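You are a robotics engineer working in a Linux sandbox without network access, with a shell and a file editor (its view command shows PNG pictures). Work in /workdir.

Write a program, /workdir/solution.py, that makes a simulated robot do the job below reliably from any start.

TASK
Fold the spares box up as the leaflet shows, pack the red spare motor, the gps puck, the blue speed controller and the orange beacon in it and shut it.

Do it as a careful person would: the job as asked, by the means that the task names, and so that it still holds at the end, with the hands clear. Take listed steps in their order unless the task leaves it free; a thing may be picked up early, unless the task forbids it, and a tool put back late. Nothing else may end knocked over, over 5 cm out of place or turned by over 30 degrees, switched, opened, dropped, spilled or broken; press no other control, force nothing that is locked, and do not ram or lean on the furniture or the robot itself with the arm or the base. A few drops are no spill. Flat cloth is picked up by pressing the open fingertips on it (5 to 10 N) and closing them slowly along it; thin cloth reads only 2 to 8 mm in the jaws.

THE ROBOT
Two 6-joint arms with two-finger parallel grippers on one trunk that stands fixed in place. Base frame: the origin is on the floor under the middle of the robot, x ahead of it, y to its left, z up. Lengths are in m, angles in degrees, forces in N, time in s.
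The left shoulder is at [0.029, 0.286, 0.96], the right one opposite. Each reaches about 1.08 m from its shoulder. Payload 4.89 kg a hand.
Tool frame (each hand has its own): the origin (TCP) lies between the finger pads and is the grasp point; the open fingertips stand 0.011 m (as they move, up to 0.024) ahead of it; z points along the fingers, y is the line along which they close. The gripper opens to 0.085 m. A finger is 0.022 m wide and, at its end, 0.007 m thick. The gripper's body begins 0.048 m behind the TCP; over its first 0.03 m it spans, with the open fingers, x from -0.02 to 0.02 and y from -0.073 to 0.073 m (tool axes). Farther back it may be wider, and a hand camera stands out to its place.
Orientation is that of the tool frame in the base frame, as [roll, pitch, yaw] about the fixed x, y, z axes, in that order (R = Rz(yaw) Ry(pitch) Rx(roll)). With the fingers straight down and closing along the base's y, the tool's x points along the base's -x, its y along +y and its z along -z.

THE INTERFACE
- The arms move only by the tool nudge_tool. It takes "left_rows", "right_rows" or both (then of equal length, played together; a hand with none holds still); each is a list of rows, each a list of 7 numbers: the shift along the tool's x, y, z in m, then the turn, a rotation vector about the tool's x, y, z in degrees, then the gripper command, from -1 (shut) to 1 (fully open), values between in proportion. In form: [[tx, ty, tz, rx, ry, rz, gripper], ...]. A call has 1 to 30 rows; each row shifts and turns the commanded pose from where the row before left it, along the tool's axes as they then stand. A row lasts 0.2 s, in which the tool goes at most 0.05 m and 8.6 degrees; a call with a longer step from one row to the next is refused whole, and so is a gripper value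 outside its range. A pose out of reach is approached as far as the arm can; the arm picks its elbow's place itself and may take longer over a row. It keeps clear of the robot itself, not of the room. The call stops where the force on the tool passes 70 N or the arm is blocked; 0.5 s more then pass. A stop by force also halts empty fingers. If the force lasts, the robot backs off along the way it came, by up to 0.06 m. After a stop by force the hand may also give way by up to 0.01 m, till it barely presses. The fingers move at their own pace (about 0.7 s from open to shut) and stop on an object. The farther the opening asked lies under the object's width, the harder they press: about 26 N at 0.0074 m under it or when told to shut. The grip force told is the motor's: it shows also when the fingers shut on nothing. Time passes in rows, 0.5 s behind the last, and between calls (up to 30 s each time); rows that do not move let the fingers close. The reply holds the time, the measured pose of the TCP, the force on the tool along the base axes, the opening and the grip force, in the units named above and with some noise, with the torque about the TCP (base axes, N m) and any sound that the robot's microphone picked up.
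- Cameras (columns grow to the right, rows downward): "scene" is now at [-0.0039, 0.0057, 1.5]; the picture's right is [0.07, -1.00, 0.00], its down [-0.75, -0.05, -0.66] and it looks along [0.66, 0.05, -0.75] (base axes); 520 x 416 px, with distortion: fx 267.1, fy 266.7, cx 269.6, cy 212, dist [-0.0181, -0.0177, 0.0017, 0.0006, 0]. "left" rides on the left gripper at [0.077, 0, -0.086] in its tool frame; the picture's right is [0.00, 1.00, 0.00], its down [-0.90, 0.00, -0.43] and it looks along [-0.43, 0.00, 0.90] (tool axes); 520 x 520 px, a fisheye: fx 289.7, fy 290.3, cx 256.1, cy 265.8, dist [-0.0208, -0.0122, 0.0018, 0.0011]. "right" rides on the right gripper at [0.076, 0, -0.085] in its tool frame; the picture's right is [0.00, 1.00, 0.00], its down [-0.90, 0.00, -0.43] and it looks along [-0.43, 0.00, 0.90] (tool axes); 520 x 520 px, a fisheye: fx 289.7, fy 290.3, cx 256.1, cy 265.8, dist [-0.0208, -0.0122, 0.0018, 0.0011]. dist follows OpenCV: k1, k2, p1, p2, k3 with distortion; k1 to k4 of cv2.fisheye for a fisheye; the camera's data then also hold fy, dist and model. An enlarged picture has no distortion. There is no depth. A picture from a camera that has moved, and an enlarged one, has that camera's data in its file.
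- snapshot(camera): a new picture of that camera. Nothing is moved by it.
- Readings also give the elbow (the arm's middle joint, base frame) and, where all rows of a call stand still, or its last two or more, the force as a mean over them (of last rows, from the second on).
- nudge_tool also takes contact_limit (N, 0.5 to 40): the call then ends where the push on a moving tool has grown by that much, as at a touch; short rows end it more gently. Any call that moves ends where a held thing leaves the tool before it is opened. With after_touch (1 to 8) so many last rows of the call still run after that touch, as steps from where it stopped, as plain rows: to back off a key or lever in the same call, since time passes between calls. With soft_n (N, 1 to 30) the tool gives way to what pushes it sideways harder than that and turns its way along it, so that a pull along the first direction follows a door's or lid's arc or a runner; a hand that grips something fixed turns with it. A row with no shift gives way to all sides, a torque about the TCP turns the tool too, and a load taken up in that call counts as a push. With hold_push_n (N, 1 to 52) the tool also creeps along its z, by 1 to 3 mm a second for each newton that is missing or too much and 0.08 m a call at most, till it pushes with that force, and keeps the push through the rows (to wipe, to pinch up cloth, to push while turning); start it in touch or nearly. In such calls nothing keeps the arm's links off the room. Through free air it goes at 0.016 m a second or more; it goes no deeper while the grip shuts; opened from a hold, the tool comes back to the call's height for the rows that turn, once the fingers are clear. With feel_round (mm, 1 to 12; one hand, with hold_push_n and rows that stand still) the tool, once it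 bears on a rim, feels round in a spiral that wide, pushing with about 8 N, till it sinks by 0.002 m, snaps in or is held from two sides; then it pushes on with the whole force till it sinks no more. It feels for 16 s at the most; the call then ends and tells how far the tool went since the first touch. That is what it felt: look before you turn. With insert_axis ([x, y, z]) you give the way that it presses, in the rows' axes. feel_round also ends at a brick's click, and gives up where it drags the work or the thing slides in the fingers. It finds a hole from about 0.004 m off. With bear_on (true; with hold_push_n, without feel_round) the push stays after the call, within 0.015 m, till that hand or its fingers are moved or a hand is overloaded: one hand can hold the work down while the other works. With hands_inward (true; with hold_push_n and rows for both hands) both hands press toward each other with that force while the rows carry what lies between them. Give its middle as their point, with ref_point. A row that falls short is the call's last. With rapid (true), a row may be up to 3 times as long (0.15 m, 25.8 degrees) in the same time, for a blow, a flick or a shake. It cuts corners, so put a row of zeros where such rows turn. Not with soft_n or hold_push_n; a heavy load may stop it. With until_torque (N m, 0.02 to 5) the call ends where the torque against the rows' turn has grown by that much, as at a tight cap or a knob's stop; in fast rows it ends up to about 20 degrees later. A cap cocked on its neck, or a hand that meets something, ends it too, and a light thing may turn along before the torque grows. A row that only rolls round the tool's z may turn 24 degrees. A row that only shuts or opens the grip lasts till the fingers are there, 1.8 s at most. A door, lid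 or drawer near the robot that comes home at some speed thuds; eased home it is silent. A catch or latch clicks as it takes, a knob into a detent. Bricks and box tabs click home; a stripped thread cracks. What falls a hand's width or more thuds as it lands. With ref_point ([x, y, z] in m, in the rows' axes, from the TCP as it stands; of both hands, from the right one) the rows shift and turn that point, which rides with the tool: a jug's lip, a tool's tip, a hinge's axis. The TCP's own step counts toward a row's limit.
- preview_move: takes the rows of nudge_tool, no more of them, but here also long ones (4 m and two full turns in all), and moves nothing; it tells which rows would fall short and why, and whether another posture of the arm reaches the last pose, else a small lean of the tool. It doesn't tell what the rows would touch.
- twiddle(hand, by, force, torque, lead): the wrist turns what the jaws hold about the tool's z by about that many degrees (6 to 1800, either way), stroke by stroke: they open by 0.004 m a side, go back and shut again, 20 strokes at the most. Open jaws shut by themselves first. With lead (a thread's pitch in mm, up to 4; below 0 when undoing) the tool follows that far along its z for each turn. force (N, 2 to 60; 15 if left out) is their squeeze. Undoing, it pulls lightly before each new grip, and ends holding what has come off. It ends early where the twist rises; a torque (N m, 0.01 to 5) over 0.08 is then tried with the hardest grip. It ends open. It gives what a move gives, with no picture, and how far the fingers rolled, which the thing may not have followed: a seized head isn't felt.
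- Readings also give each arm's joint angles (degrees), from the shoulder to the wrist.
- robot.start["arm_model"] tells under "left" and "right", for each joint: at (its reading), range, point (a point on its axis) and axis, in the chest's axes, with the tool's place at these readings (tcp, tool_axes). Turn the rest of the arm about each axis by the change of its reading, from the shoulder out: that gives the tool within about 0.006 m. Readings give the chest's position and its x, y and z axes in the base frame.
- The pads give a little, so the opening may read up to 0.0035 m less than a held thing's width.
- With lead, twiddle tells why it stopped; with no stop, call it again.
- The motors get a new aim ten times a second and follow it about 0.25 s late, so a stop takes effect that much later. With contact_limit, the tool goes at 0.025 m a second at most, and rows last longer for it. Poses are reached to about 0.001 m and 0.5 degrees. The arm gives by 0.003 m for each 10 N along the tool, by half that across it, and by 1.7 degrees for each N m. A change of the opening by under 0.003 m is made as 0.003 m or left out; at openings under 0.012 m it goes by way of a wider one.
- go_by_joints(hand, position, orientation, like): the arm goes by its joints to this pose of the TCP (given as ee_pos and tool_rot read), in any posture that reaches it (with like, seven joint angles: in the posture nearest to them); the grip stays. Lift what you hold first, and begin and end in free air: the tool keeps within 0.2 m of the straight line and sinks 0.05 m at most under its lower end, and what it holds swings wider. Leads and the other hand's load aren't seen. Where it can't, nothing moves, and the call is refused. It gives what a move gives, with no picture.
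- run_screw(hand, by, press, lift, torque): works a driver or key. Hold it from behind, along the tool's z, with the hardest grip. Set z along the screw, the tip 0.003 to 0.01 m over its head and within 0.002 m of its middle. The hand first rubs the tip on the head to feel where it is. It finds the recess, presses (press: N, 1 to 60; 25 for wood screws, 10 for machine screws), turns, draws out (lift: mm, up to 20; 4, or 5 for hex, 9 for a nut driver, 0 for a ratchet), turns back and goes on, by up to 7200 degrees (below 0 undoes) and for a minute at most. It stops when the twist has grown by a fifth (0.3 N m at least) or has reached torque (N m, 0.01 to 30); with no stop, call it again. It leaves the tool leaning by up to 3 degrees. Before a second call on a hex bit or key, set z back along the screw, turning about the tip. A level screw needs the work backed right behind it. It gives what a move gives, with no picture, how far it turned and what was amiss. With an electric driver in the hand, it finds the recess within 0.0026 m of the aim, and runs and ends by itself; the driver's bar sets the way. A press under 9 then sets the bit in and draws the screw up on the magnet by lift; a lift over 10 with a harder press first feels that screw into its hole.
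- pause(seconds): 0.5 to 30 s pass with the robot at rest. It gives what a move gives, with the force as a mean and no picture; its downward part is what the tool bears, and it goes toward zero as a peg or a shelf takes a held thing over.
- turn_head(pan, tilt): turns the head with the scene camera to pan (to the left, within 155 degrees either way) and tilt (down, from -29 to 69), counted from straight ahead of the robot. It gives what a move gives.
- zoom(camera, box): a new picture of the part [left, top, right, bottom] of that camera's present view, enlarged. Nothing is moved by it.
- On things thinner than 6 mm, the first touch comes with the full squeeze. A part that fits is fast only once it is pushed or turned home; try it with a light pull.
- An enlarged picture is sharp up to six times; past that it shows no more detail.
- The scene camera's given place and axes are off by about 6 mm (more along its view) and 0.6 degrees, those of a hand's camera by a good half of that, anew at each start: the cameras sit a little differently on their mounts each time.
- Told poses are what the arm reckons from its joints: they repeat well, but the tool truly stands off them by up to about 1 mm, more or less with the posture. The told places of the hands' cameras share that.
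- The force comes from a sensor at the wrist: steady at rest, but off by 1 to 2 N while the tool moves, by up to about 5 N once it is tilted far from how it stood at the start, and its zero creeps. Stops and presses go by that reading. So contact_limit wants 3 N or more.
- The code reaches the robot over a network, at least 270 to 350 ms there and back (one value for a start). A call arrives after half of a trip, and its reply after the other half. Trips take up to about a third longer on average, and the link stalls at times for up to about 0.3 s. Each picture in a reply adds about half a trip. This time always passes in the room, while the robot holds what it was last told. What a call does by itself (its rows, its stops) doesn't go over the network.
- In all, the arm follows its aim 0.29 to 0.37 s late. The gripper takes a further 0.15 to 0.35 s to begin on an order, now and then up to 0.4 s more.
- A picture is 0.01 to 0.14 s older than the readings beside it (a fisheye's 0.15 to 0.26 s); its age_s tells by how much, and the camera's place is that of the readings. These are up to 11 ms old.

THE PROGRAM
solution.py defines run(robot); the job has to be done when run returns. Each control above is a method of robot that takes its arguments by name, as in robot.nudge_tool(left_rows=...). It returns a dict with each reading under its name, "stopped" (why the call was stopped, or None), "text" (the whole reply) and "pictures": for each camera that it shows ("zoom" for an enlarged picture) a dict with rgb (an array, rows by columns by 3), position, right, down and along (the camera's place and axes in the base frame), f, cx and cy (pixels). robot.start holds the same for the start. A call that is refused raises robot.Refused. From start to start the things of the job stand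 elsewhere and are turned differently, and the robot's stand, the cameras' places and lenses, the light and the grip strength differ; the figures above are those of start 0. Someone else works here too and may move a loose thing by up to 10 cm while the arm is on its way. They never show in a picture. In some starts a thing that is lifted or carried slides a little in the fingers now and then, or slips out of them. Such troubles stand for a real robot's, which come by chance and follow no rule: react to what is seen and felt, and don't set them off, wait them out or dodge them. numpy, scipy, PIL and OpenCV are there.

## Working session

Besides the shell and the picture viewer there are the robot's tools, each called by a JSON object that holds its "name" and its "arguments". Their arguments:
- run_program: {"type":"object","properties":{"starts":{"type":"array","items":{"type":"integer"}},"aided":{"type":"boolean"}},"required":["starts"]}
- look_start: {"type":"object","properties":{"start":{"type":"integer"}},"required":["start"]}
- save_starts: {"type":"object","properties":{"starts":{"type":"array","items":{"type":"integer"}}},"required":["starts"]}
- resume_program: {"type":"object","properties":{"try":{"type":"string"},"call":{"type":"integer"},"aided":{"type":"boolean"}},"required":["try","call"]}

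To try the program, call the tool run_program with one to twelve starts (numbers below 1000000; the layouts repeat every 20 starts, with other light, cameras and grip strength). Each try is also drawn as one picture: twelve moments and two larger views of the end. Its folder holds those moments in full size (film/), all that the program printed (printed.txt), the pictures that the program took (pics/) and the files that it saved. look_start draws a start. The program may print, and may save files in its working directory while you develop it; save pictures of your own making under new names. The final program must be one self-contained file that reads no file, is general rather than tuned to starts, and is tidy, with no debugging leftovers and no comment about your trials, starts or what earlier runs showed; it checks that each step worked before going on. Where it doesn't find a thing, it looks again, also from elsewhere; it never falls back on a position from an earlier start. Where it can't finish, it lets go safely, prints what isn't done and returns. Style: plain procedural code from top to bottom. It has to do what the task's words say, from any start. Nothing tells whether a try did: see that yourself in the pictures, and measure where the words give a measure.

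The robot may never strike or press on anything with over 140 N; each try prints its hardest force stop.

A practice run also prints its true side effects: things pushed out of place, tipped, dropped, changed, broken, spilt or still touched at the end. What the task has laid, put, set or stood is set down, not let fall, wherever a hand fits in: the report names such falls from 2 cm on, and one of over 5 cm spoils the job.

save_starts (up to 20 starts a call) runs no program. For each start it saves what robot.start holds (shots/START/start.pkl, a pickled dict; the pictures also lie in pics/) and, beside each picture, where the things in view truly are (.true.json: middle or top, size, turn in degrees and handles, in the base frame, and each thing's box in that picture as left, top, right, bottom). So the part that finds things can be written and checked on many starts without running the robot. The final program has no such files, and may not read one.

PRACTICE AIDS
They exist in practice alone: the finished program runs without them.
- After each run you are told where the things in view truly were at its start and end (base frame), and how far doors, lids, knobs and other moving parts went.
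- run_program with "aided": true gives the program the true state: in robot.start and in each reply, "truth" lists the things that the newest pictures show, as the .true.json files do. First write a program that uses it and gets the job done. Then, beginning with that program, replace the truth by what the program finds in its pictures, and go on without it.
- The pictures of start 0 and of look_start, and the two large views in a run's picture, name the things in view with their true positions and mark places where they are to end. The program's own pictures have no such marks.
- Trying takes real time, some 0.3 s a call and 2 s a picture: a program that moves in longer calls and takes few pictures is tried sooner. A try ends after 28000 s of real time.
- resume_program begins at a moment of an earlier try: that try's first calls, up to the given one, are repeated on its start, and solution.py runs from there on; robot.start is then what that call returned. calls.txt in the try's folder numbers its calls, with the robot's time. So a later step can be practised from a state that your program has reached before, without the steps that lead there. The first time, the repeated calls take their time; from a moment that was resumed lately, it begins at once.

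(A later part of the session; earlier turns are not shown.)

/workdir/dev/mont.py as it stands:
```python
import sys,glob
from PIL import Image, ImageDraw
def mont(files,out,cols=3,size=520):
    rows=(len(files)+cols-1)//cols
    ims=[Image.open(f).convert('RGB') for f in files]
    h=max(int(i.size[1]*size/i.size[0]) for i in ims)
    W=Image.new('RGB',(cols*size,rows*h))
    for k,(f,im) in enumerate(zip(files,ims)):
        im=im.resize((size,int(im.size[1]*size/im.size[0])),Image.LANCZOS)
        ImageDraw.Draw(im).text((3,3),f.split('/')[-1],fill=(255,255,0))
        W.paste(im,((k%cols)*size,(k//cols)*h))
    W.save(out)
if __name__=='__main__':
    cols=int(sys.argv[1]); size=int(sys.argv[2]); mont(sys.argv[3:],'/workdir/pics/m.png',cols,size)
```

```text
truly, at the start (base frame, m): spares box middle [0.461, -0.039, 0.741], turned 149.0 degrees; red spare motor middle [0.598, -0.256, 0.751], turned -74.0 degrees; spares box inside top [0.461, -0.041, 0.743], turned 149.0 degrees; gps puck middle [0.732, -0.276, 0.749], turned 4.0 degrees; blue speed controller middle [0.605, 0.256, 0.748], turned 28.0 degrees; orange beacon middle [0.663, 0.155, 0.749], turned 29.0 degrees; spares box left back ear middle [0.508, -0.186, 0.741], turned to 0.0 degrees (shut 90.0, open 0.0); spares box left lid wing middle [0.447, -0.265, 0.741], turned to 0.0 degrees (shut 90.0, open 0.0); spares box left side middle [0.561, -0.1, 0.741], turned to 0.0 degrees (shut 90.0, open 0.0); spares box inner wall middle [0.543, 0.095, 0.741], turned to -0.0 degrees (shut 90.0, open 0.0); spares box wall top middle [0.529, 0.071, 0.741], turned to -0.0 degrees (shut 90.0, open 0.0); spares box front wall middle [0.514, 0.047, 0.741], turned to -0.0 degrees (shut 90.0, open 0.0); spares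 box lid middle [0.359, -0.207, 0.741], turned to -0.0 degrees (shut 90.0, open 0.0); spares box back wall middle [0.409, -0.126, 0.741], turned to -0.0 degrees (shut 90.0, open 0.0); spares box right front ear middle [0.416, 0.109, 0.741], turned to -0.0 degrees (shut 90.0, open 0.0); spares box left front ear middle [0.614, -0.012, 0.741], turned to -0.0 degrees (shut 90.0, open 0.0)
truly, at the end (base frame, m): spares box middle [0.508, 0.037, 0.741], turned 179.0 degrees; spares box inside top [0.508, 0.035, 0.743], turned 179.0 degrees; orange push-on propeller middle [0.507, 0.575, 0.761], turned 0.0 degrees; green push-on propeller middle [0.557, 0.575, 0.761], turned 0.0 degrees; green push-on propeller middle [0.607, 0.575, 0.761], turned 0.0 degrees; spares box wall top middle [0.51, 0.11, 0.791], turned to 87.3 degrees (shut 90.0, open 0.0); orange push-on propeller middle [0.657, 0.575, 0.761], turned 0.0 degrees; propeller board middle [0.647, 0.575, 0.754], turned -90.0 degrees; spares box right front ear middle [0.448, 0.112, 0.766], turned to 89.6 degrees (shut 90.0, open 0.0); gold thumb nut middle [0.712, 0.515, 0.759], turned 90.0 degrees; spares box front wall middle [0.51, 0.114, 0.766], turned to 89.4 degrees (shut 90.0, open 0.0); spares box inner wall middle [0.51, 0.106, 0.767], turned to 91.8 degrees (shut 90.0, open 0.0); spares box lid flap middle [0.51, 0.102, 0.769], turned to 86.5 degrees (shut 90.0, open 0.0); gps mast middle [0.777, 0.517, 0.79], turned 90.0 degrees; gold thumb nut middle [0.712, 0.573, 0.759], turned 90.0 degrees; spares box lid middle [0.508, 0.03, 0.79], turned to 93.2 degrees (shut 90.0, open 0.0)
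truly, parts that move: spares box left back ear turns from 90 (shut) to 0 (open) degrees: 0 at the start, -27.9 to 150.7 on the way, 89.4 at the end; spares box left lid wing turns from 90 (shut) to 0 (open) degrees: 0 at the start, 0 to 172 on the way, 101.8 at the end; spares box left side turns from 90 (shut) to 0 (open) degrees: 0 at the start, 0 to 146.7 on the way, 89.1 at the end; spares box inner wall turns from 90 (shut) to 0 (open) degrees: -0 at the start, -0 to 107.8 on the way, 91.8 at the end; spares box wall top turns from 90 (shut) to 0 (open) degrees: -0 at the start, -0 to 98.6 on the way, 87.3 at the end; spares box front wall turns from 90 (shut) to 0 (open) degrees: -0 at the start, -0.2 to 90.6 on the way, 89.4 at the end; spares box lid turns from 90 (shut) to 0 (open) degrees: -0 at the start, -0.1 to 93.2 on the way, 93.2 at the end; spares box back wall turns from 90 (shut) to 0 (open) degrees: -0 at the start, -0.7 to 90.5 on the way, 87.5 at the end

start 507: the program ran to its end; ended at 848 s after 378 calls; force stops 0; side effects: none; picture: runs/075_start507/film.png
truly, at the start (base frame, m): spares box middle [0.55, 0.035, 0.741], turned 167.0 degrees; red spare motor middle [0.388, -0.318, 0.751], turned -168.0 degrees; spares box inside top [0.549, 0.034, 0.743], turned 167.0 degrees; gps puck middle [0.617, -0.285, 0.749], turned -74.0 degrees; blue speed controller middle [0.422, 0.277, 0.748], turned 177.0 degrees; orange beacon middle [0.578, 0.276, 0.749], turned 126.0 degrees; spares box lid middle [0.506, -0.157, 0.741], turned to 0.0 degrees (shut 90.0, open 0.0); spares box left lid wing middle [0.608, -0.183, 0.741], turned to 0.0 degrees (shut 90.0, open 0.0); spares box lid flap middle [0.485,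 -0.246, 0.741], turned to 0.0 degrees (shut 90.0, open 0.0); spares box back wall middle [0.527, -0.063, 0.741], turned to -0.0 degrees (shut 90.0, open 0.0); spares box left back ear middle [0.64, -0.089, 0.741], turned to 0.0 degrees (shut 90.0, open 0.0); spares box right lid wing middle [0.402, -0.136, 0.741], turned to 0.0 degrees (shut 90.0, open 0.0); spares box right back ear middle [0.414, -0.037, 0.741], turned to 0.0 degrees (shut 90.0, open 0.0); spares box wall top middle [0.578, 0.161, 0.741], turned to -0.0 degrees (shut 90.0, open 0.0); spares box inner wall middle [0.585, 0.188, 0.741], turned to -0.0 degrees (shut 90.0, open 0.0); spares box front wall middle [0.572, 0.134, 0.741], turned to -0.0 degrees (shut 90.0, open 0.0)
truly, at the end (base frame, m): spares box middle [0.514, 0.054, 0.741], turned 180.0 degrees; spares box wall top middle [0.514, 0.127, 0.791], turned to 88.2 degrees (shut 90.0, open 0.0); spares box front wall middle [0.514, 0.13, 0.766], turned to 89.4 degrees (shut 90.0, open 0.0); spares box inner wall middle [0.514, 0.123, 0.767], turned to 91.0 degrees (shut 90.0, open 0.0); spares box lid flap middle [0.514, 0.119, 0.769], turned to 86.5 degrees (shut 90.0, open 0.0); orange push-on propeller middle [0.507, 0.675, 0.761], turned 0.0 degrees; green push-on propeller middle [0.557, 0.675, 0.761], turned 0.0 degrees; green push-on propeller middle [0.607, 0.675, 0.761], turned 0.0 degrees; spares box lid middle [0.514, 0.047, 0.79], turned to 93.2 degrees (shut 90.0, open 0.0); spares box right side middle [0.422, 0.054, 0.766], turned to 89.3 degrees (shut 90.0, open 0.0); spares box right lid wing middle [0.43, 0.05, 0.771], turned to 99.5 degrees (shut 90.0, open 0.0); orange push-on propeller middle [0.657, 0.675, 0.761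], turned 0.0 degrees; propeller board middle [0.647, 0.675, 0.754], turned -90.0 degrees; gps mast middle [0.777, 0.617, 0.79], turned 90.0 degrees; spares box left side middle [0.605, 0.053, 0.766], turned to 89.4 degrees (shut 90.0, open 0.0); spares box back wall middle [0.513, -0.024, 0.766], turned to 87.5 degrees (shut 90.0, open 0.0)
truly, parts that move: spares box lid turns from 90 (shut) to 0 (open) degrees: 0 at the start, -0.1 to 93.2 on the way, 93.2 at the end; spares box left lid wing turns from 90 (shut) to 0 (open) degrees: 0 at the start, 0 to 170.5 on the way, 100.6 at the end; spares box lid flap turns from 90 (shut) to 0 (open) degrees: 0 at the start, 0 to 98.2 on the way, 86.5 at the end; spares box back wall turns from 90 (shut) to 0 (open) degrees: -0 at the start, -0.6 to 90.5 on the way, 87.5 at the end; spares box left back ear turns from 90 (shut) to 0 (open) degrees: 0 at the start, -27.9 to 147.1 on the way, 89.4 at the end; spares box right lid wing turns from 90 (shut) to 0 (open) degrees: 0 at the start, 0 to 168.4 on the way, 99.5 at the end; spares box right back ear turns from 90 (shut) to 0 (open) degrees: 0 at the start, -23.5 to 150.8 on the way, 89.4 at the end; spares box wall top turns from 90 (shut) to 0 (open) degrees: -0 at the start, -0 to 98.5 on the way, 88.2 at the end

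start 508: the program ran to its end; ended at 842 s after 388 calls; force stops 0; side effects: none; picture: runs/075_start508/film.png
truly, at the start (base frame, m): spares box middle [0.57, 0.116, 0.741], turned 8.0 degrees; red spare motor middle [0.592, -0.108, 0.751], turned -3.0 degrees; spares box inside top [0.569, 0.117, 0.743], turned 8.0 degrees; gps puck middle [0.759, -0.136, 0.749], turned 88.0 degrees; blue speed controller middle [0.745, 0.323, 0.748], turned -34.0 degrees; orange beacon middle [0.756, 0.1, 0.749], turned -1.0 degrees; spares box inner wall middle [0.591, -0.039, 0.741], turned to 0.0 degrees (shut 90.0, open 0.0); spares box wall top middle [0.587, -0.012, 0.741], turned to -0.0 degrees (shut 90.0, open 0.0); spares box right lid wing middle [0.647, 0.329, 0.741], turned to 0.0 degrees (shut 90.0, open 0.0); spares box front wall middle [0.583, 0.015, 0.741], turned to -0.0 degrees (shut 90.0, open 0.0); spares box left front ear middle [0.468, -0.002, 0.741], turned to -0.0 degrees (shut 90.0, open 0.0); spares box right back ear middle [0.671, 0.231, 0.741], turned to 0.0 degrees (shut 90.0, open 0.0); spares box lid middle [0.543, 0.311, 0.741], turned to 0.0 degrees (shut 90.0, open 0.0); spares box lid flap middle [0.53, 0.402, 0.741], turned to 0.0 degrees (shut 90.0, open 0.0); spares box right front ear middle [0.698, 0.03, 0.741], turned to -0.0 degrees (shut 90.0, open 0.0); spares box back wall middle [0.556, 0.216, 0.741], turned to 0.0 degrees (shut 90.0, open 0.0)
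truly, at the end (base frame, m): spares box middle [0.531, -0.069, 0.741], turned 0.0 degrees; spares box wall top middle [0.532, -0.143, 0.791], turned to 87.4 degrees (shut 90.0, open 0.0); spares box front wall middle [0.532, -0.146, 0.766], turned to 89.4 degrees (shut 90.0, open 0.0); spares box inner wall middle [0.532, -0.139, 0.767], turned to 91.8 degrees (shut 90.0, open 0.0); spares box lid flap middle [0.532, -0.135, 0.768], turned to 86.2 degrees (shut 90.0, open 0.0); spares box left side middle [0.439, -0.07, 0.766], turned to 89.4 degrees (shut 90.0, open 0.0); spares box left lid wing middle [0.447, -0.066, 0.771], turned to 100.7 degrees (shut 90.0, open 0.0); spares box lid middle [0.531, -0.062, 0.789], turned to 93.4 degrees (shut 90.0, open 0.0); orange push-on propeller middle [0.557, 0.725, 0.761], turned 0.0 degrees; green push-on propeller middle [0.607, 0.725, 0.761], turned 0.0 degrees; spares box right lid wing middle [0.615, -0.064, 0.771], turned to 99.7 degrees (shut 90.0, open 0.0); spares box right side middle [0.623, -0.069, 0.766], turned to 89.4 degrees (shut 90.0, open 0.0)
truly, parts that move: spares box inner wall turns from 90 (shut) to 0 (open) degrees: 0 at the start, 0 to 109.2 on the way, 91.8 at the end; spares box wall top turns from 90 (shut) to 0 (open) degrees: -0 at the start, -0 to 98.5 on the way, 87.4 at the end; spares box right lid wing turns from 90 (shut) to 0 (open) degrees: 0 at the start, 0 to 168.7 on the way, 99.7 at the end; spares box front wall turns from 90 (shut) to 0 (open) degrees: -0 at the start, -0.2 to 90.7 on the way, 89.4 at the end; spares box left front ear turns from 90 (shut) to 0 (open) degrees: -0 at the start, -30 to 148.3 on the way, 89.6 at the end; spares box right back ear turns from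 90 (shut) to 0 (open) degrees: 0 at the start, -23.7 to 148.6 on the way, 89.4 at the end; spares box lid turns from 90 (shut) to 0 (open) degrees: 0 at the start, -0.1 to 93.4 on the way, 93.4 at the end; spares box lid flap turns from 90 (shut) to 0 (open) degrees: 0 at the start, 0 to 95.4 on the way, 86.2 at the end
While packing: the grip missed the orange beacon.

start 509: the program ran to its end; ended at 933 s after 406 calls; force stops 0; side effects: none; picture: runs/075_start509/film.png
truly, at the start (base frame, m): spares box middle [0.491, -0.018, 0.741], turned -43.0 degrees; red spare motor middle [0.483, -0.307, 0.751], turned -82.0 degrees; spares box inside top [0.492, -0.017, 0.743], turned -43.0 degrees; gps puck middle [0.632, -0.209, 0.749], turned 79.0 degrees; blue speed controller middle [0.404, 0.239, 0.748], turned 14.0 degrees; orange beacon middle [0.576, 0.293, 0.749], turned 73.0 degrees; spares box lid flap middle [0.687, 0.194, 0.741], turned to 0.0 degrees (shut 90.0, open 0.0); spares box left lid wing middle [0.55, 0.201, 0.741], turned to 0.0 degrees (shut 90.0, open 0.0); spares box lid middle [0.625, 0.127, 0.741], turned to 0.0 degrees (shut 90.0, open 0.0); spares box left back ear middle [0.474, 0.135, 0.741], turned to 0.0 degrees (shut 90.0, open 0.0); spares box back wall middle [0.56, 0.056, 0.741], turned to -0.0 degrees (shut 90.0, open 0.0); spares box right lid wing middle [0.705, 0.057, 0.741], turned to 0.0 degrees (shut 90.0, open 0.0); spares box right front ear middle [0.507, -0.172, 0.741], turned to -0.0 degrees (shut 90.0, open 0.0); spares box right side middle [0.576, -0.097, 0.741], turned to 0.0 degrees (shut 90.0, open 0.0); spares box right back ear middle [0.645, -0.023, 0.741], turned to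 0.0 degrees (shut 90.0, open 0.0); box leaflet middle [0.844, -0.089, 0.873], turned -97.0 degrees
truly, at the end (base frame, m): spares box middle [0.513, -0.022, 0.741], turned -1.0 degrees; orange push-on propeller middle [0.507, 0.675, 0.761], turned 0.0 degrees; spares box wall top middle [0.512, -0.096, 0.791], turned to 87.6 degrees (shut 90.0, open 0.0); green push-on propeller middle [0.557, 0.675, 0.761], turned 0.0 degrees; spares box front wall middle [0.512, -0.099, 0.766], turned to 89.4 degrees (shut 90.0, open 0.0); spares box inner wall middle [0.512, -0.092, 0.767], turned to 91.6 degrees (shut 90.0, open 0.0); spares box lid flap middle [0.512, -0.088, 0.769], turned to 86.5 degrees (shut 90.0, open 0.0); green push-on propeller middle [0.607, 0.675, 0.761], turned 0.0 degrees; orange push-on propeller middle [0.657, 0.675, 0.761], turned 0.0 degrees; spares box left back ear middle [0.449, 0.052, 0.766], turned to 89.4 degrees (shut 90.0, open 0.0); spares box back wall middle [0.514, 0.055, 0.766], turned to 87.5 degrees (shut 90.0, open 0.0); propeller board middle [0.647, 0.675, 0.754], turned -90.0 degrees; gps mast middle [0.777, 0.617, 0.79], turned 90.0 degrees; spares box lid middle [0.513, -0.015, 0.79], turned to 93.1 degrees (shut 90.0, open 0.0); spares box left side middle [0.421, -0.021, 0.766], turned to 89.3 degrees (shut 90.0, open 0.0); spares box left lid wing middle [0.429, -0.017, 0.771], turned to 99.9 degrees (shut 90.0, open 0.0)
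truly, parts that move: spares box lid flap turns from 90 (shut) to 0 (open) degrees: 0 at the start, 0 to 95.6 on the way, 86.5 at the end; spares box left lid wing turns from 90 (shut) to 0 (open) degrees: 0 at the start, 0 to 169 on the way, 99.9 at the end; spares box lid turns from 90 (shut) to 0 (open) degrees: 0 at the start, -0.1 to 93.1 on the way, 93.1 at the end; spares box left back ear turns from 90 (shut) to 0 (open) degrees: 0 at the start, -27.9 to 149.3 on the way, 89.4 at the end; spares box back wall turns from 90 (shut) to 0 (open) degrees: -0 at the start, -0.7 to 90.5 on the way, 87.5 at the end; spares box right lid wing turns from 90 (shut) to 0 (open) degrees: 0 at the start, 0 to 171.3 on the way, 101.1 at the end; spares box right front ear turns from 90 (shut) to 0 (open) degrees: -0 at the start, -27.6 to 150.7 on the way, 89.6 at the end; spares box right side turns from 90 (shut) to 0 (open) degrees: 0 at the start, 0 to 146.1 on the way, 89.3 at the end

start 510: the program ran to its end; ended at 863 s after 382 calls; force stops 0; side effects: none; picture: runs/075_start510/film.png
truly, at the start (base frame, m): spares box middle [0.6, 0.118, 0.741], turned -166.0 degrees; red spare motor middle [0.47, -0.177, 0.751], turned 29.0 degrees; spares box inside top [0.6, 0.117, 0.743], turned -166.0 degrees; gps puck middle [0.548, -0.283, 0.749], turned 141.0 degrees; blue speed controller middle [0.792, 0.065, 0.748], turned 31.0 degrees; orange beacon middle [0.722, 0.331, 0.749], turned -89.0 degrees; spares box inner wall middle [0.562, 0.27, 0.741], turned to 0.0 degrees (shut 90.0, open 0.0); spares box wall top middle [0.568, 0.244, 0.741], turned to -0.0 degrees (shut 90.0, open 0.0); spares box front wall middle [0.575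, 0.216, 0.741], turned to -0.0 degrees (shut 90.0, open 0.0); spares box left front ear middle [0.687, 0.246, 0.741], turned to -0.0 degrees (shut 90.0, open 0.0); spares box right front ear middle [0.462, 0.189, 0.741], turned to -0.0 degrees (shut 90.0, open 0.0); spares box right lid wing middle [0.546, -0.102, 0.741], turned to 0.0 degrees (shut 90.0, open 0.0); spares box lid flap middle [0.67, -0.162, 0.741], turned to 0.0 degrees (shut 90.0, open 0.0); spares box lid middle [0.647, -0.073, 0.741], turned to 0.0 degrees (shut 90.0, open 0.0); spares box left side middle [0.712, 0.146, 0.741], turned to 0.0 degrees (shut 90.0, open 0.0); spares box right side middle [0.487, 0.09, 0.741], turned to 0.0 degrees (shut 90.0, open 0.0)
truly, at the end (base frame, m): spares box wall top middle [0.576, 0.166, 0.791], turned to 87.1 degrees (shut 90.0, open 0.0); spares box front wall middle [0.576, 0.17, 0.766], turned to 89.4 degrees (shut 90.0, open 0.0); spares box inner wall middle [0.576, 0.163, 0.767], turned to 92.0 degrees (shut 90.0, open 0.0); spares box lid flap middle [0.576, 0.158, 0.77], turned to 86.9 degrees (shut 90.0, open 0.0); spares box right side middle [0.485, 0.092, 0.766], turned to 89.3 degrees (shut 90.0, open 0.0); spares box right lid wing middle [0.493, 0.088, 0.772], turned to 99.8 degrees (shut 90.0, open 0.0); orange push-on propeller middle [0.607, 0.675, 0.761], turned 0.0 degrees; spares box lid middle [0.576, 0.086, 0.79], turned to 92.7 degrees (shut 90.0, open 0.0); green push-on propeller middle [0.657, 0.675, 0.761], turned 0.0 degrees; spares box left lid wing middle [0.66, 0.089, 0.772], turned to 99.7 degrees (shut 90.0, open 0.0); spares box left side middle [0.668, 0.093, 0.766], turned to 89.3 degrees (shut 90.0, open 0.0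)
truly, parts that move: spares box inner wall turns from 90 (shut) to 0 (open) degrees: 0 at the start, 0 to 109.3 on the way, 92 at the end; spares box wall top turns from 90 (shut) to 0 (open) degrees: -0 at the start, -0 to 98.5 on the way, 87.1 at the end; spares box front wall turns from 90 (shut) to 0 (open) degrees: -0 at the start, -0.2 to 90.6 on the way, 89.4 at the end; spares box left front ear turns from 90 (shut) to 0 (open) degrees: -0 at the start, -27.6 to 149.3 on the way, 89.6 at the end; spares box right front ear turns from 90 (shut) to 0 (open) degrees: -0 at the start, -25 to 148.7 on the way, 89.6 at the end; spares box right lid wing turns from 90 (shut) to 0 (open) degrees: 0 at the start, 0 to 168.9 on the way, 99.8 at the end; spares box lid flap turns from 90 (shut) to 0 (open) degrees: 0 at the start, 0 to 97.5 on the way, 86.9 at the end; spares box lid turns from 90 (shut) to 0 (open) degrees: 0 at the start, -0.1 to 92.7 on the way, 92.7 at the end

start 511: the program ran to its end; ended at 810 s after 363 calls; force stops 0; side effects: none; picture: runs/075_start511/film.png
truly, at the start (base frame, m): spares box middle [0.499, 0.129, 0.741], turned 162.0 degrees; red spare motor middle [0.45, -0.218, 0.751], turned 9.0 degrees; spares box inside top [0.499, 0.127, 0.743], turned 162.0 degrees; gps puck middle [0.676, -0.16, 0.749], turned 94.0 degrees; blue speed controller middle [0.567, 0.379, 0.748], turned -26.0 degrees; orange beacon middle [0.707, 0.331, 0.749], turned -47.0 degrees; spares box left lid wing middle [0.536, -0.095, 0.741], turned to 0.0 degrees (shut 90.0, open 0.0); spares box inner wall middle [0.549, 0.277, 0.741], turned to -0.0 degrees (shut 90.0, open 0.0); spares box wall top middle [0.54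, 0.251, 0.741], turned to -0.0 degrees (shut 90.0, open 0.0); spares box left back ear middle [0.577, -0.003, 0.741], turned to 0.0 degrees (shut 90.0, open 0.0); spares box front wall middle [0.531, 0.225, 0.741], turned to -0.0 degrees (shut 90.0, open 0.0); spares box lid flap middle [0.408, -0.145, 0.741], turned to 0.0 degrees (shut 90.0, open 0.0); spares box right front ear middle [0.421, 0.263, 0.741], turned to -0.0 degrees (shut 90.0, open 0.0); spares box lid middle [0.437, -0.058, 0.741], turned to -0.0 degrees (shut 90.0, open 0.0); gold thumb nut middle [0.762, 0.665, 0.759], turned 90.0 degrees; spares box left front ear middle [0.642, 0.189, 0.741], turned to -0.0 degrees (shut 90.0, open 0.0)
truly, at the end (base frame, m): spares box middle [0.528, 0.139, 0.741], turned 178.0 degrees; spares box inside top [0.528, 0.137, 0.743], turned 178.0 degrees; spares box wall top middle [0.53, 0.213, 0.791], turned to 87.9 degrees (shut 90.0, open 0.0); spares box front wall middle [0.53, 0.216, 0.766], turned to 89.4 degrees (shut 90.0, open 0.0); spares box inner wall middle [0.53, 0.209, 0.767], turned to 91.3 degrees (shut 90.0, open 0.0); spares box lid flap middle [0.53, 0.204, 0.769], turned to 86.5 degrees (shut 90.0, open 0.0); spares box right lid wing middle [0.444, 0.138, 0.771], turned to 101.1 degrees (shut 90.0, open 0.0); spares box right side middle [0.436, 0.142, 0.766], turned to 89.6 degrees (shut 90.0, open 0.0); spares box lid middle [0.527, 0.132, 0.79], turned to 93.2 degrees (shut 90.0, open 0.0); spares box left side middle [0.619, 0.136, 0.766], turned to 89.6 degrees (shut 90.0, open 0.0); spares box right back ear middle [0.461, 0.068, 0.766], turned to 89.4 degrees (shut 90.0, open 0.0); orange push-on propeller middle [0.557, 0.725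, 0.761], turned 0.0 degrees; spares box back wall middle [0.525, 0.061, 0.766], turned to 87.5 degrees (shut 90.0, open 0.0); green push-on propeller middle [0.607, 0.725, 0.761], turned 0.0 degrees
truly, parts that move: spares box left lid wing turns from 90 (shut) to 0 (open) degrees: 0 at the start, 0 to 168.7 on the way, 99.9 at the end; spares box inner wall turns from 90 (shut) to 0 (open) degrees: -0 at the start, -0 to 109 on the way, 91.3 at the end; spares box wall top turns from 90 (shut) to 0 (open) degrees: -0 at the start, -0 to 98.5 on the way, 87.9 at the end; spares box left back ear turns from 90 (shut) to 0 (open) degrees: 0 at the start, -25.2 to 151.3 on the way, 89.4 at the end; spares box front wall turns from 90 (shut) to 0 (open) degrees: -0 at the start, -0.2 to 90.7 on the way, 89.4 at the end; spares box lid flap turns from 90 (shut) to 0 (open) degrees: 0 at the start, 0 to 97.6 on the way, 86.5 at the end; spares box right front ear turns from 90 (shut) to 0 (open) degrees: -0 at the start, -27.7 to 148.9 on the way, 89.6 at the end; spares box lid turns from 90 (shut) to 0 (open) degrees: -0 at the start, -0.1 to 93.2 on the way, 93.2 at the end
```

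```bash
cd /workdir; cat dev/inbox2.py; python3 dev/inbox2.py runs/075_start*; cat runs/075_start*/printed.txt
```

```text
"""last look into the box (front hand) before the lid is shut, per run"""
import sys,glob,os
sys.path.insert(0,'/workdir/dev')
from mont import mont
from PIL import Image
out=[]
for run in sys.argv[1:]:
    fs=sorted(glob.glob(run+'/pics/*.png'),key=lambda f:int(os.path.basename(f).split('_')[0]))
    trip=[fs[i+1] for i in range(len(fs)-2) if 'zoom' in fs[i] and 'zoom' not in fs[i+1] and 'zoom' not in fs[i+2]]
    f=trip[-2]
    n='/workdir/pics/%s_%s'%(run.split('start')[-1],os.path.basename(f))
    Image.open(f).crop((110,130,410,430)).save(n); out.append(n)
mont(out,'/workdir/pics/m.png',4,400)
While packing: the grip missed the orange beacon.
While packing: the grip missed the orange beacon.
```

View /workdir/pics/m.png

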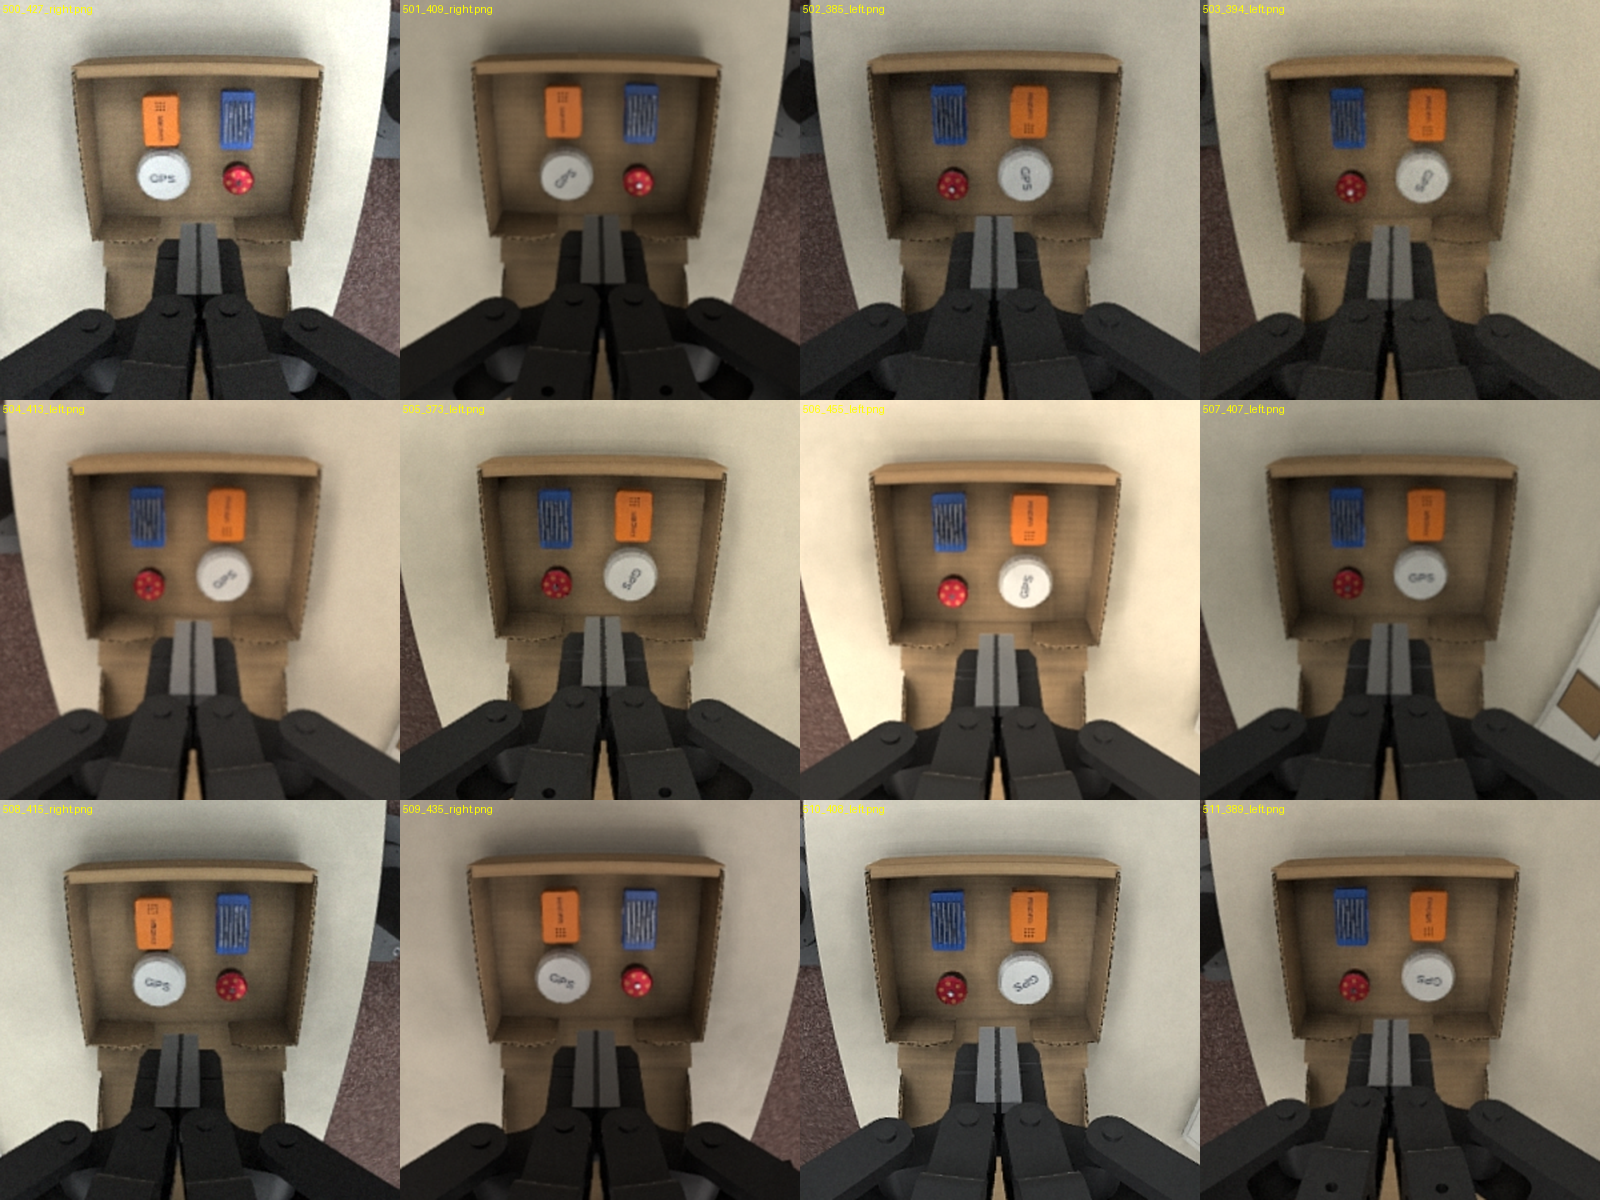

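{"name": "run_program", "arguments": {"starts": [512,513,514,515,516,517,518,519,522,526,530,534]}}

```text
start 512: the program ran to its end; ended at 882 s after 407 calls; force stops 0; side effects: none; picture: runs/076_start512/film.png
truly, at the start (base frame, m): spares box middle [0.529, 0.009, 0.741], turned 151.0 degrees; red spare motor middle [0.711, -0.118, 0.751], turned -83.0 degrees; spares box inside top [0.528, 0.008, 0.743], turned 151.0 degrees; gps puck middle [0.68, -0.202, 0.749], turned 151.0 degrees; blue speed controller middle [0.635, 0.275, 0.748], turned -95.0 degrees; orange beacon middle [0.721, 0.15, 0.749], turned -177.0 degrees; spares box left lid wing middle [0.522, -0.217, 0.741], turned to 0.0 degrees (shut 90.0, open 0.0); spares box left back ear middle [0.58, -0.136, 0.741], turned to 0.0 degrees (shut 90.0, open 0.0); spares box lid middle [0.432, -0.163, 0.741], turned to -0.0 degrees (shut 90.0, open 0.0); spares box inner wall middle [0.606, 0.145, 0.741], turned to -0.0 degrees (shut 90.0, open 0.0); spares box back wall middle [0.479, -0.079, 0.741], turned to -0.0 degrees (shut 90.0, open 0.0); spares box right front ear middle [0.478, 0.155, 0.741], turned to -0.0 degrees (shut 90.0, open 0.0); spares box wall top middle [0.592, 0.122, 0.741], turned to -0.0 degrees (shut 90.0, open 0.0); spares box left side middle [0.63, -0.048, 0.741], turned to 0.0 degrees (shut 90.0, open 0.0); spares box front wall middle [0.579, 0.097, 0.741], turned to -0.0 degrees (shut 90.0, open 0.0); spares box lid flap middle [0.387, -0.242, 0.741], turned to 0.0 degrees (shut 90.0, open 0.0)
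truly, at the end (base frame, m): spares box middle [0.527, 0.052, 0.741], turned 180.0 degrees; spares box wall top middle [0.527, 0.125, 0.791], turned to 85.4 degrees (shut 90.0, open 0.0); spares box front wall middle [0.527, 0.128, 0.766], turned to 89.4 degrees (shut 90.0, open 0.0); spares box inner wall middle [0.527, 0.121, 0.767], turned to 93.7 degrees (shut 90.0, open 0.0); spares box lid flap middle [0.527, 0.117, 0.769], turned to 86.6 degrees (shut 90.0, open 0.0); orange push-on propeller middle [0.557, 0.675, 0.761], turned 0.0 degrees; green push-on propeller middle [0.607, 0.675, 0.761], turned 0.0 degrees; green push-on propeller middle [0.657, 0.675, 0.761], turned 0.0 degrees; spares box right side middle [0.436, 0.052, 0.766], turned to 89.3 degrees (shut 90.0, open 0.0); spares box lid middle [0.527, 0.044, 0.79], turned to 93.0 degrees (shut 90.0, open 0.0); spares box right lid wing middle [0.444, 0.047, 0.771], turned to 100.3 degrees (shut 90.0, open 0.0); gold thumb nut middle [0.762, 0.615, 0.759], turned 90.0 degrees
truly, parts that move: spares box left lid wing turns from 90 (shut) to 0 (open) degrees: 0 at the start, 0 to 170 on the way, 100.4 at the end; spares box left back ear turns from 90 (shut) to 0 (open) degrees: 0 at the start, -25.6 to 149.6 on the way, 89.4 at the end; spares box lid turns from 90 (shut) to 0 (open) degrees: -0 at the start, -0.1 to 93 on the way, 93 at the end; spares box inner wall turns from 90 (shut) to 0 (open) degrees: -0 at the start, -0 to 108.7 on the way, 93.7 at the end; spares box back wall turns from 90 (shut) to 0 (open) degrees: -0 at the start, -0.5 to 90.5 on the way, 87.5 at the end; spares box right front ear turns from 90 (shut) to 0 (open) degrees: -0 at the start, -23.8 to 150.5 on the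 way, 89.6 at the end; spares box wall top turns from 90 (shut) to 0 (open) degrees: -0 at the start, -0 to 98.5 on the way, 85.4 at the end; spares box left side turns from 90 (shut) to 0 (open) degrees: 0 at the start, 0 to 145.4 on the way, 89.3 at the end

start 513: the program ran to its end; ended at 924 s after 429 calls; force stops 0; side effects: none; picture: runs/076_start513/film.png
truly, at the start (base frame, m): spares box middle [0.471, -0.061, 0.741], turned 152.0 degrees; red spare motor middle [0.615, -0.274, 0.751], turned 179.0 degrees; spares box inside top [0.47, -0.062, 0.743], turned 152.0 degrees; gps puck middle [0.662, -0.348, 0.749], turned -4.0 degrees; blue speed controller middle [0.458, 0.191, 0.748], turned -98.0 degrees; orange beacon middle [0.543, 0.186, 0.749], turned 132.0 degrees; spares box inner wall middle [0.544, 0.078, 0.741], turned to -0.0 degrees (shut 90.0, open 0.0); spares box wall top middle [0.531, 0.054, 0.741], turned to -0.0 degrees (shut 90.0, open 0.0); spares box front wall middle [0.518, 0.029, 0.741], turned to -0.0 degrees (shut 90.0, open 0.0); spares box right front ear middle [0.416, 0.084, 0.741], turned to -0.0 degrees (shut 90.0, open 0.0); spares box left front ear middle [0.621, -0.024, 0.741], turned to -0.0 degrees (shut 90.0, open 0.0); box leaflet middle [0.812, -0.006, 0.873], turned -79.0 degrees; spares box right side middle [0.368, -0.007, 0.741], turned to 0.0 degrees (shut 90.0, open 0.0); spares box left side middle [0.574, -0.115, 0.741], turned to 0.0 degrees (shut 90.0, open 0.0); spares box left back ear middle [0.527, -0.204, 0.741], turned to 0.0 degrees (shut 90.0, open 0.0); spares box left lid wing middle [0.472, -0.287, 0.741], turned to 0.0 degrees (shut 90.0, open 0.0)
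truly, at the end (base frame, m): spares box middle [0.513, 0.029, 0.741], turned 179.0 degrees; orange push-on propeller middle [0.507, 0.575, 0.761], turned 0.0 degrees; green push-on propeller middle [0.557, 0.575, 0.761], turned 0.0 degrees; green push-on propeller middle [0.607, 0.575, 0.761], turned 0.0 degrees; orange push-on propeller middle [0.657, 0.575, 0.761], turned 0.0 degrees; propeller board middle [0.647, 0.575, 0.754], turned -90.0 degrees; spares box wall top middle [0.514, 0.103, 0.791], turned to 87.5 degrees (shut 90.0, open 0.0); gold thumb nut middle [0.712, 0.515, 0.759], turned 90.0 degrees; spares box front wall middle [0.514, 0.106, 0.766], turned to 89.4 degrees (shut 90.0, open 0.0); spares box inner wall middle [0.514, 0.099, 0.767], turned to 91.7 degrees (shut 90.0, open 0.0); spares box lid flap middle [0.514, 0.095, 0.769], turned to 86.7 degrees (shut 90.0, open 0.0); gps mast middle [0.777, 0.517, 0.79], turned 90.0 degrees; gold thumb nut middle [0.712, 0.573, 0.759], turned 90.0 degrees; spares box back wall middle [0.511, -0.048, 0.766], turned to 87.5 degrees (shut 90.0, open 0.0); spares box lid middle [0.512, 0.022, 0.79], turned to 93.0 degrees (shut 90.0, open 0.0); spares box right side middle [0.421, 0.031, 0.766], turned to 89.4 degrees (shut 90.0, open 0.0)
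truly, parts that move: spares box inner wall turns from 90 (shut) to 0 (open) degrees: -0 at the start, -0 to 108.8 on the way, 91.7 at the end; spares box wall top turns from 90 (shut) to 0 (open) degrees: -0 at the start, -0 to 98.5 on the way, 87.5 at the end; spares box front wall turns from 90 (shut) to 0 (open) degrees: -0 at the start, -0.2 to 90.7 on the way, 89.4 at the end; spares box right front ear turns from 90 (shut) to 0 (open) degrees: -0 at the start, -27.9 to 148.7 on the way, 89.6 at the end; spares box left front ear turns from 90 (shut) to 0 (open) degrees: -0 at the start, -26.1 to 151.4 on the way, 89.6 at the end; spares box right side turns from 90 (shut) to 0 (open) degrees: 0 at the start, 0 to 146.6 on the way, 89.4 at the end; spares box left side turns from 90 (shut) to 0 (open) degrees: 0 at the start, 0 to 145.6 on the way, 89.3 at the end; spares box left back ear turns from 90 (shut) to 0 (open) degrees: 0 at the start, -26.1 to 149.2 on the way, 89.4 at the end
While making room: stopped in row 7 (left hand): the held thing left the tool.

start 514: the program ran to its end; ended at 889 s after 395 calls; force stops 1, the hardest at 70 N; side effects: none; picture: runs/076_start514/film.png
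truly, at the start (base frame, m): spares box middle [0.47, 0.108, 0.741], turned -164.0 degrees; red spare motor middle [0.415, -0.203, 0.751], turned -156.0 degrees; spares box inside top [0.47, 0.106, 0.743], turned -164.0 degrees; gps puck middle [0.704, -0.019, 0.749], turned -48.0 degrees; blue speed controller middle [0.432, 0.338, 0.748], turned -117.0 degrees; orange beacon middle [0.587, 0.343, 0.749], turned 146.0 degrees; spares box lid middle [0.523, -0.082, 0.741], turned to 0.0 degrees (shut 90.0, open 0.0); spares box lid flap middle [0.548, -0.17, 0.741], turned to 0.0 degrees (shut 90.0, open 0.0); spares box left lid wing middle [0.626, -0.057, 0.741], turned to 0.0 degrees (shut 90.0, open 0.0); spares box back wall middle [0.497, 0.01, 0.741], turned to -0.0 degrees (shut 90.0, open 0.0); spares box right lid wing middle [0.422, -0.114, 0.741], turned to 0.0 degrees (shut 90.0, open 0.0); spares box left back ear middle [0.609, 0.042, 0.741], turned to 0.0 degrees (shut 90.0, open 0.0); spares box right back ear middle [0.385, -0.021, 0.741], turned to 0.0 degrees (shut 90.0, open 0.0); gps mast middle [0.777, 0.667, 0.79], turned 90.0 degrees; spares box left front ear middle [0.554, 0.238, 0.741], turned to -0.0 degrees (shut 90.0, open 0.0); gold thumb nut middle [0.712, 0.665, 0.759], turned 90.0 degrees
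truly, at the end (base frame, m): spares box middle [0.508, 0.066, 0.741], turned -179.0 degrees; spares box wall top middle [0.507, 0.14, 0.791], turned to 87.6 degrees (shut 90.0, open 0.0); spares box front wall middle [0.507, 0.143, 0.766], turned to 89.4 degrees (shut 90.0, open 0.0); spares box inner wall middle [0.507, 0.136, 0.767], turned to 91.6 degrees (shut 90.0, open 0.0); spares box lid flap middle [0.507, 0.131, 0.769], turned to 86.6 degrees (shut 90.0, open 0.0); spares box lid middle [0.508, 0.059, 0.79], turned to 93.1 degrees (shut 90.0, open 0.0); orange push-on propeller middle [0.507, 0.725, 0.761], turned 0.0 degrees; spares box right lid wing middle [0.425, 0.061, 0.771], turned to 100.3 degrees (shut 90.0, open 0.0); spares box right side middle [0.417, 0.065, 0.766], turned to 89.4 degrees (shut 90.0, open 0.0); green push-on propeller middle [0.557, 0.725, 0.761], turned 0.0 degrees; green push-on propeller middle [0.607, 0.725, 0.761], turned 0.0 degrees; spares box left side middle [0.6, 0.068, 0.766], turned to 89.3 degrees (shut 90.0, open 0.0)
truly, parts that move: spares box lid turns from 90 (shut) to 0 (open) degrees: 0 at the start, -0.1 to 93.1 on the way, 93.1 at the end; spares box lid flap turns from 90 (shut) to 0 (open) degrees: 0 at the start, 0 to 99.6 on the way, 86.6 at the end; spares box left lid wing turns from 90 (shut) to 0 (open) degrees: 0 at the start, 0 to 168.8 on the way, 99.7 at the end; spares box back wall turns from 90 (shut) to 0 (open) degrees: -0 at the start, -0.7 to 90.5 on the way, 87.5 at the end; spares box right lid wing turns from 90 (shut) to 0 (open) degrees: 0 at the start, 0 to 169.7 on the way, 100.3 at the end; spares box left back ear turns from 90 (shut) to 0 (open) degrees: 0 at the start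, -23.5 to 150.3 on the way, 89.4 at the end; spares box right back ear turns from 90 (shut) to 0 (open) degrees: 0 at the start, -25.5 to 149.4 on the way, 89.4 at the end; spares box left front ear turns from 90 (shut) to 0 (open) degrees: -0 at the start, -23.5 to 149.9 on the way, 89.6 at the end
While laying the box ready: stopped in row 10 (left hand): the force on the tool passed its limit at 70 N (the readings are from after the stop).

start 515: the program ran to its end; ended at 864 s after 407 calls; force stops 0; side effects: none; picture: runs/076_start515/film.png
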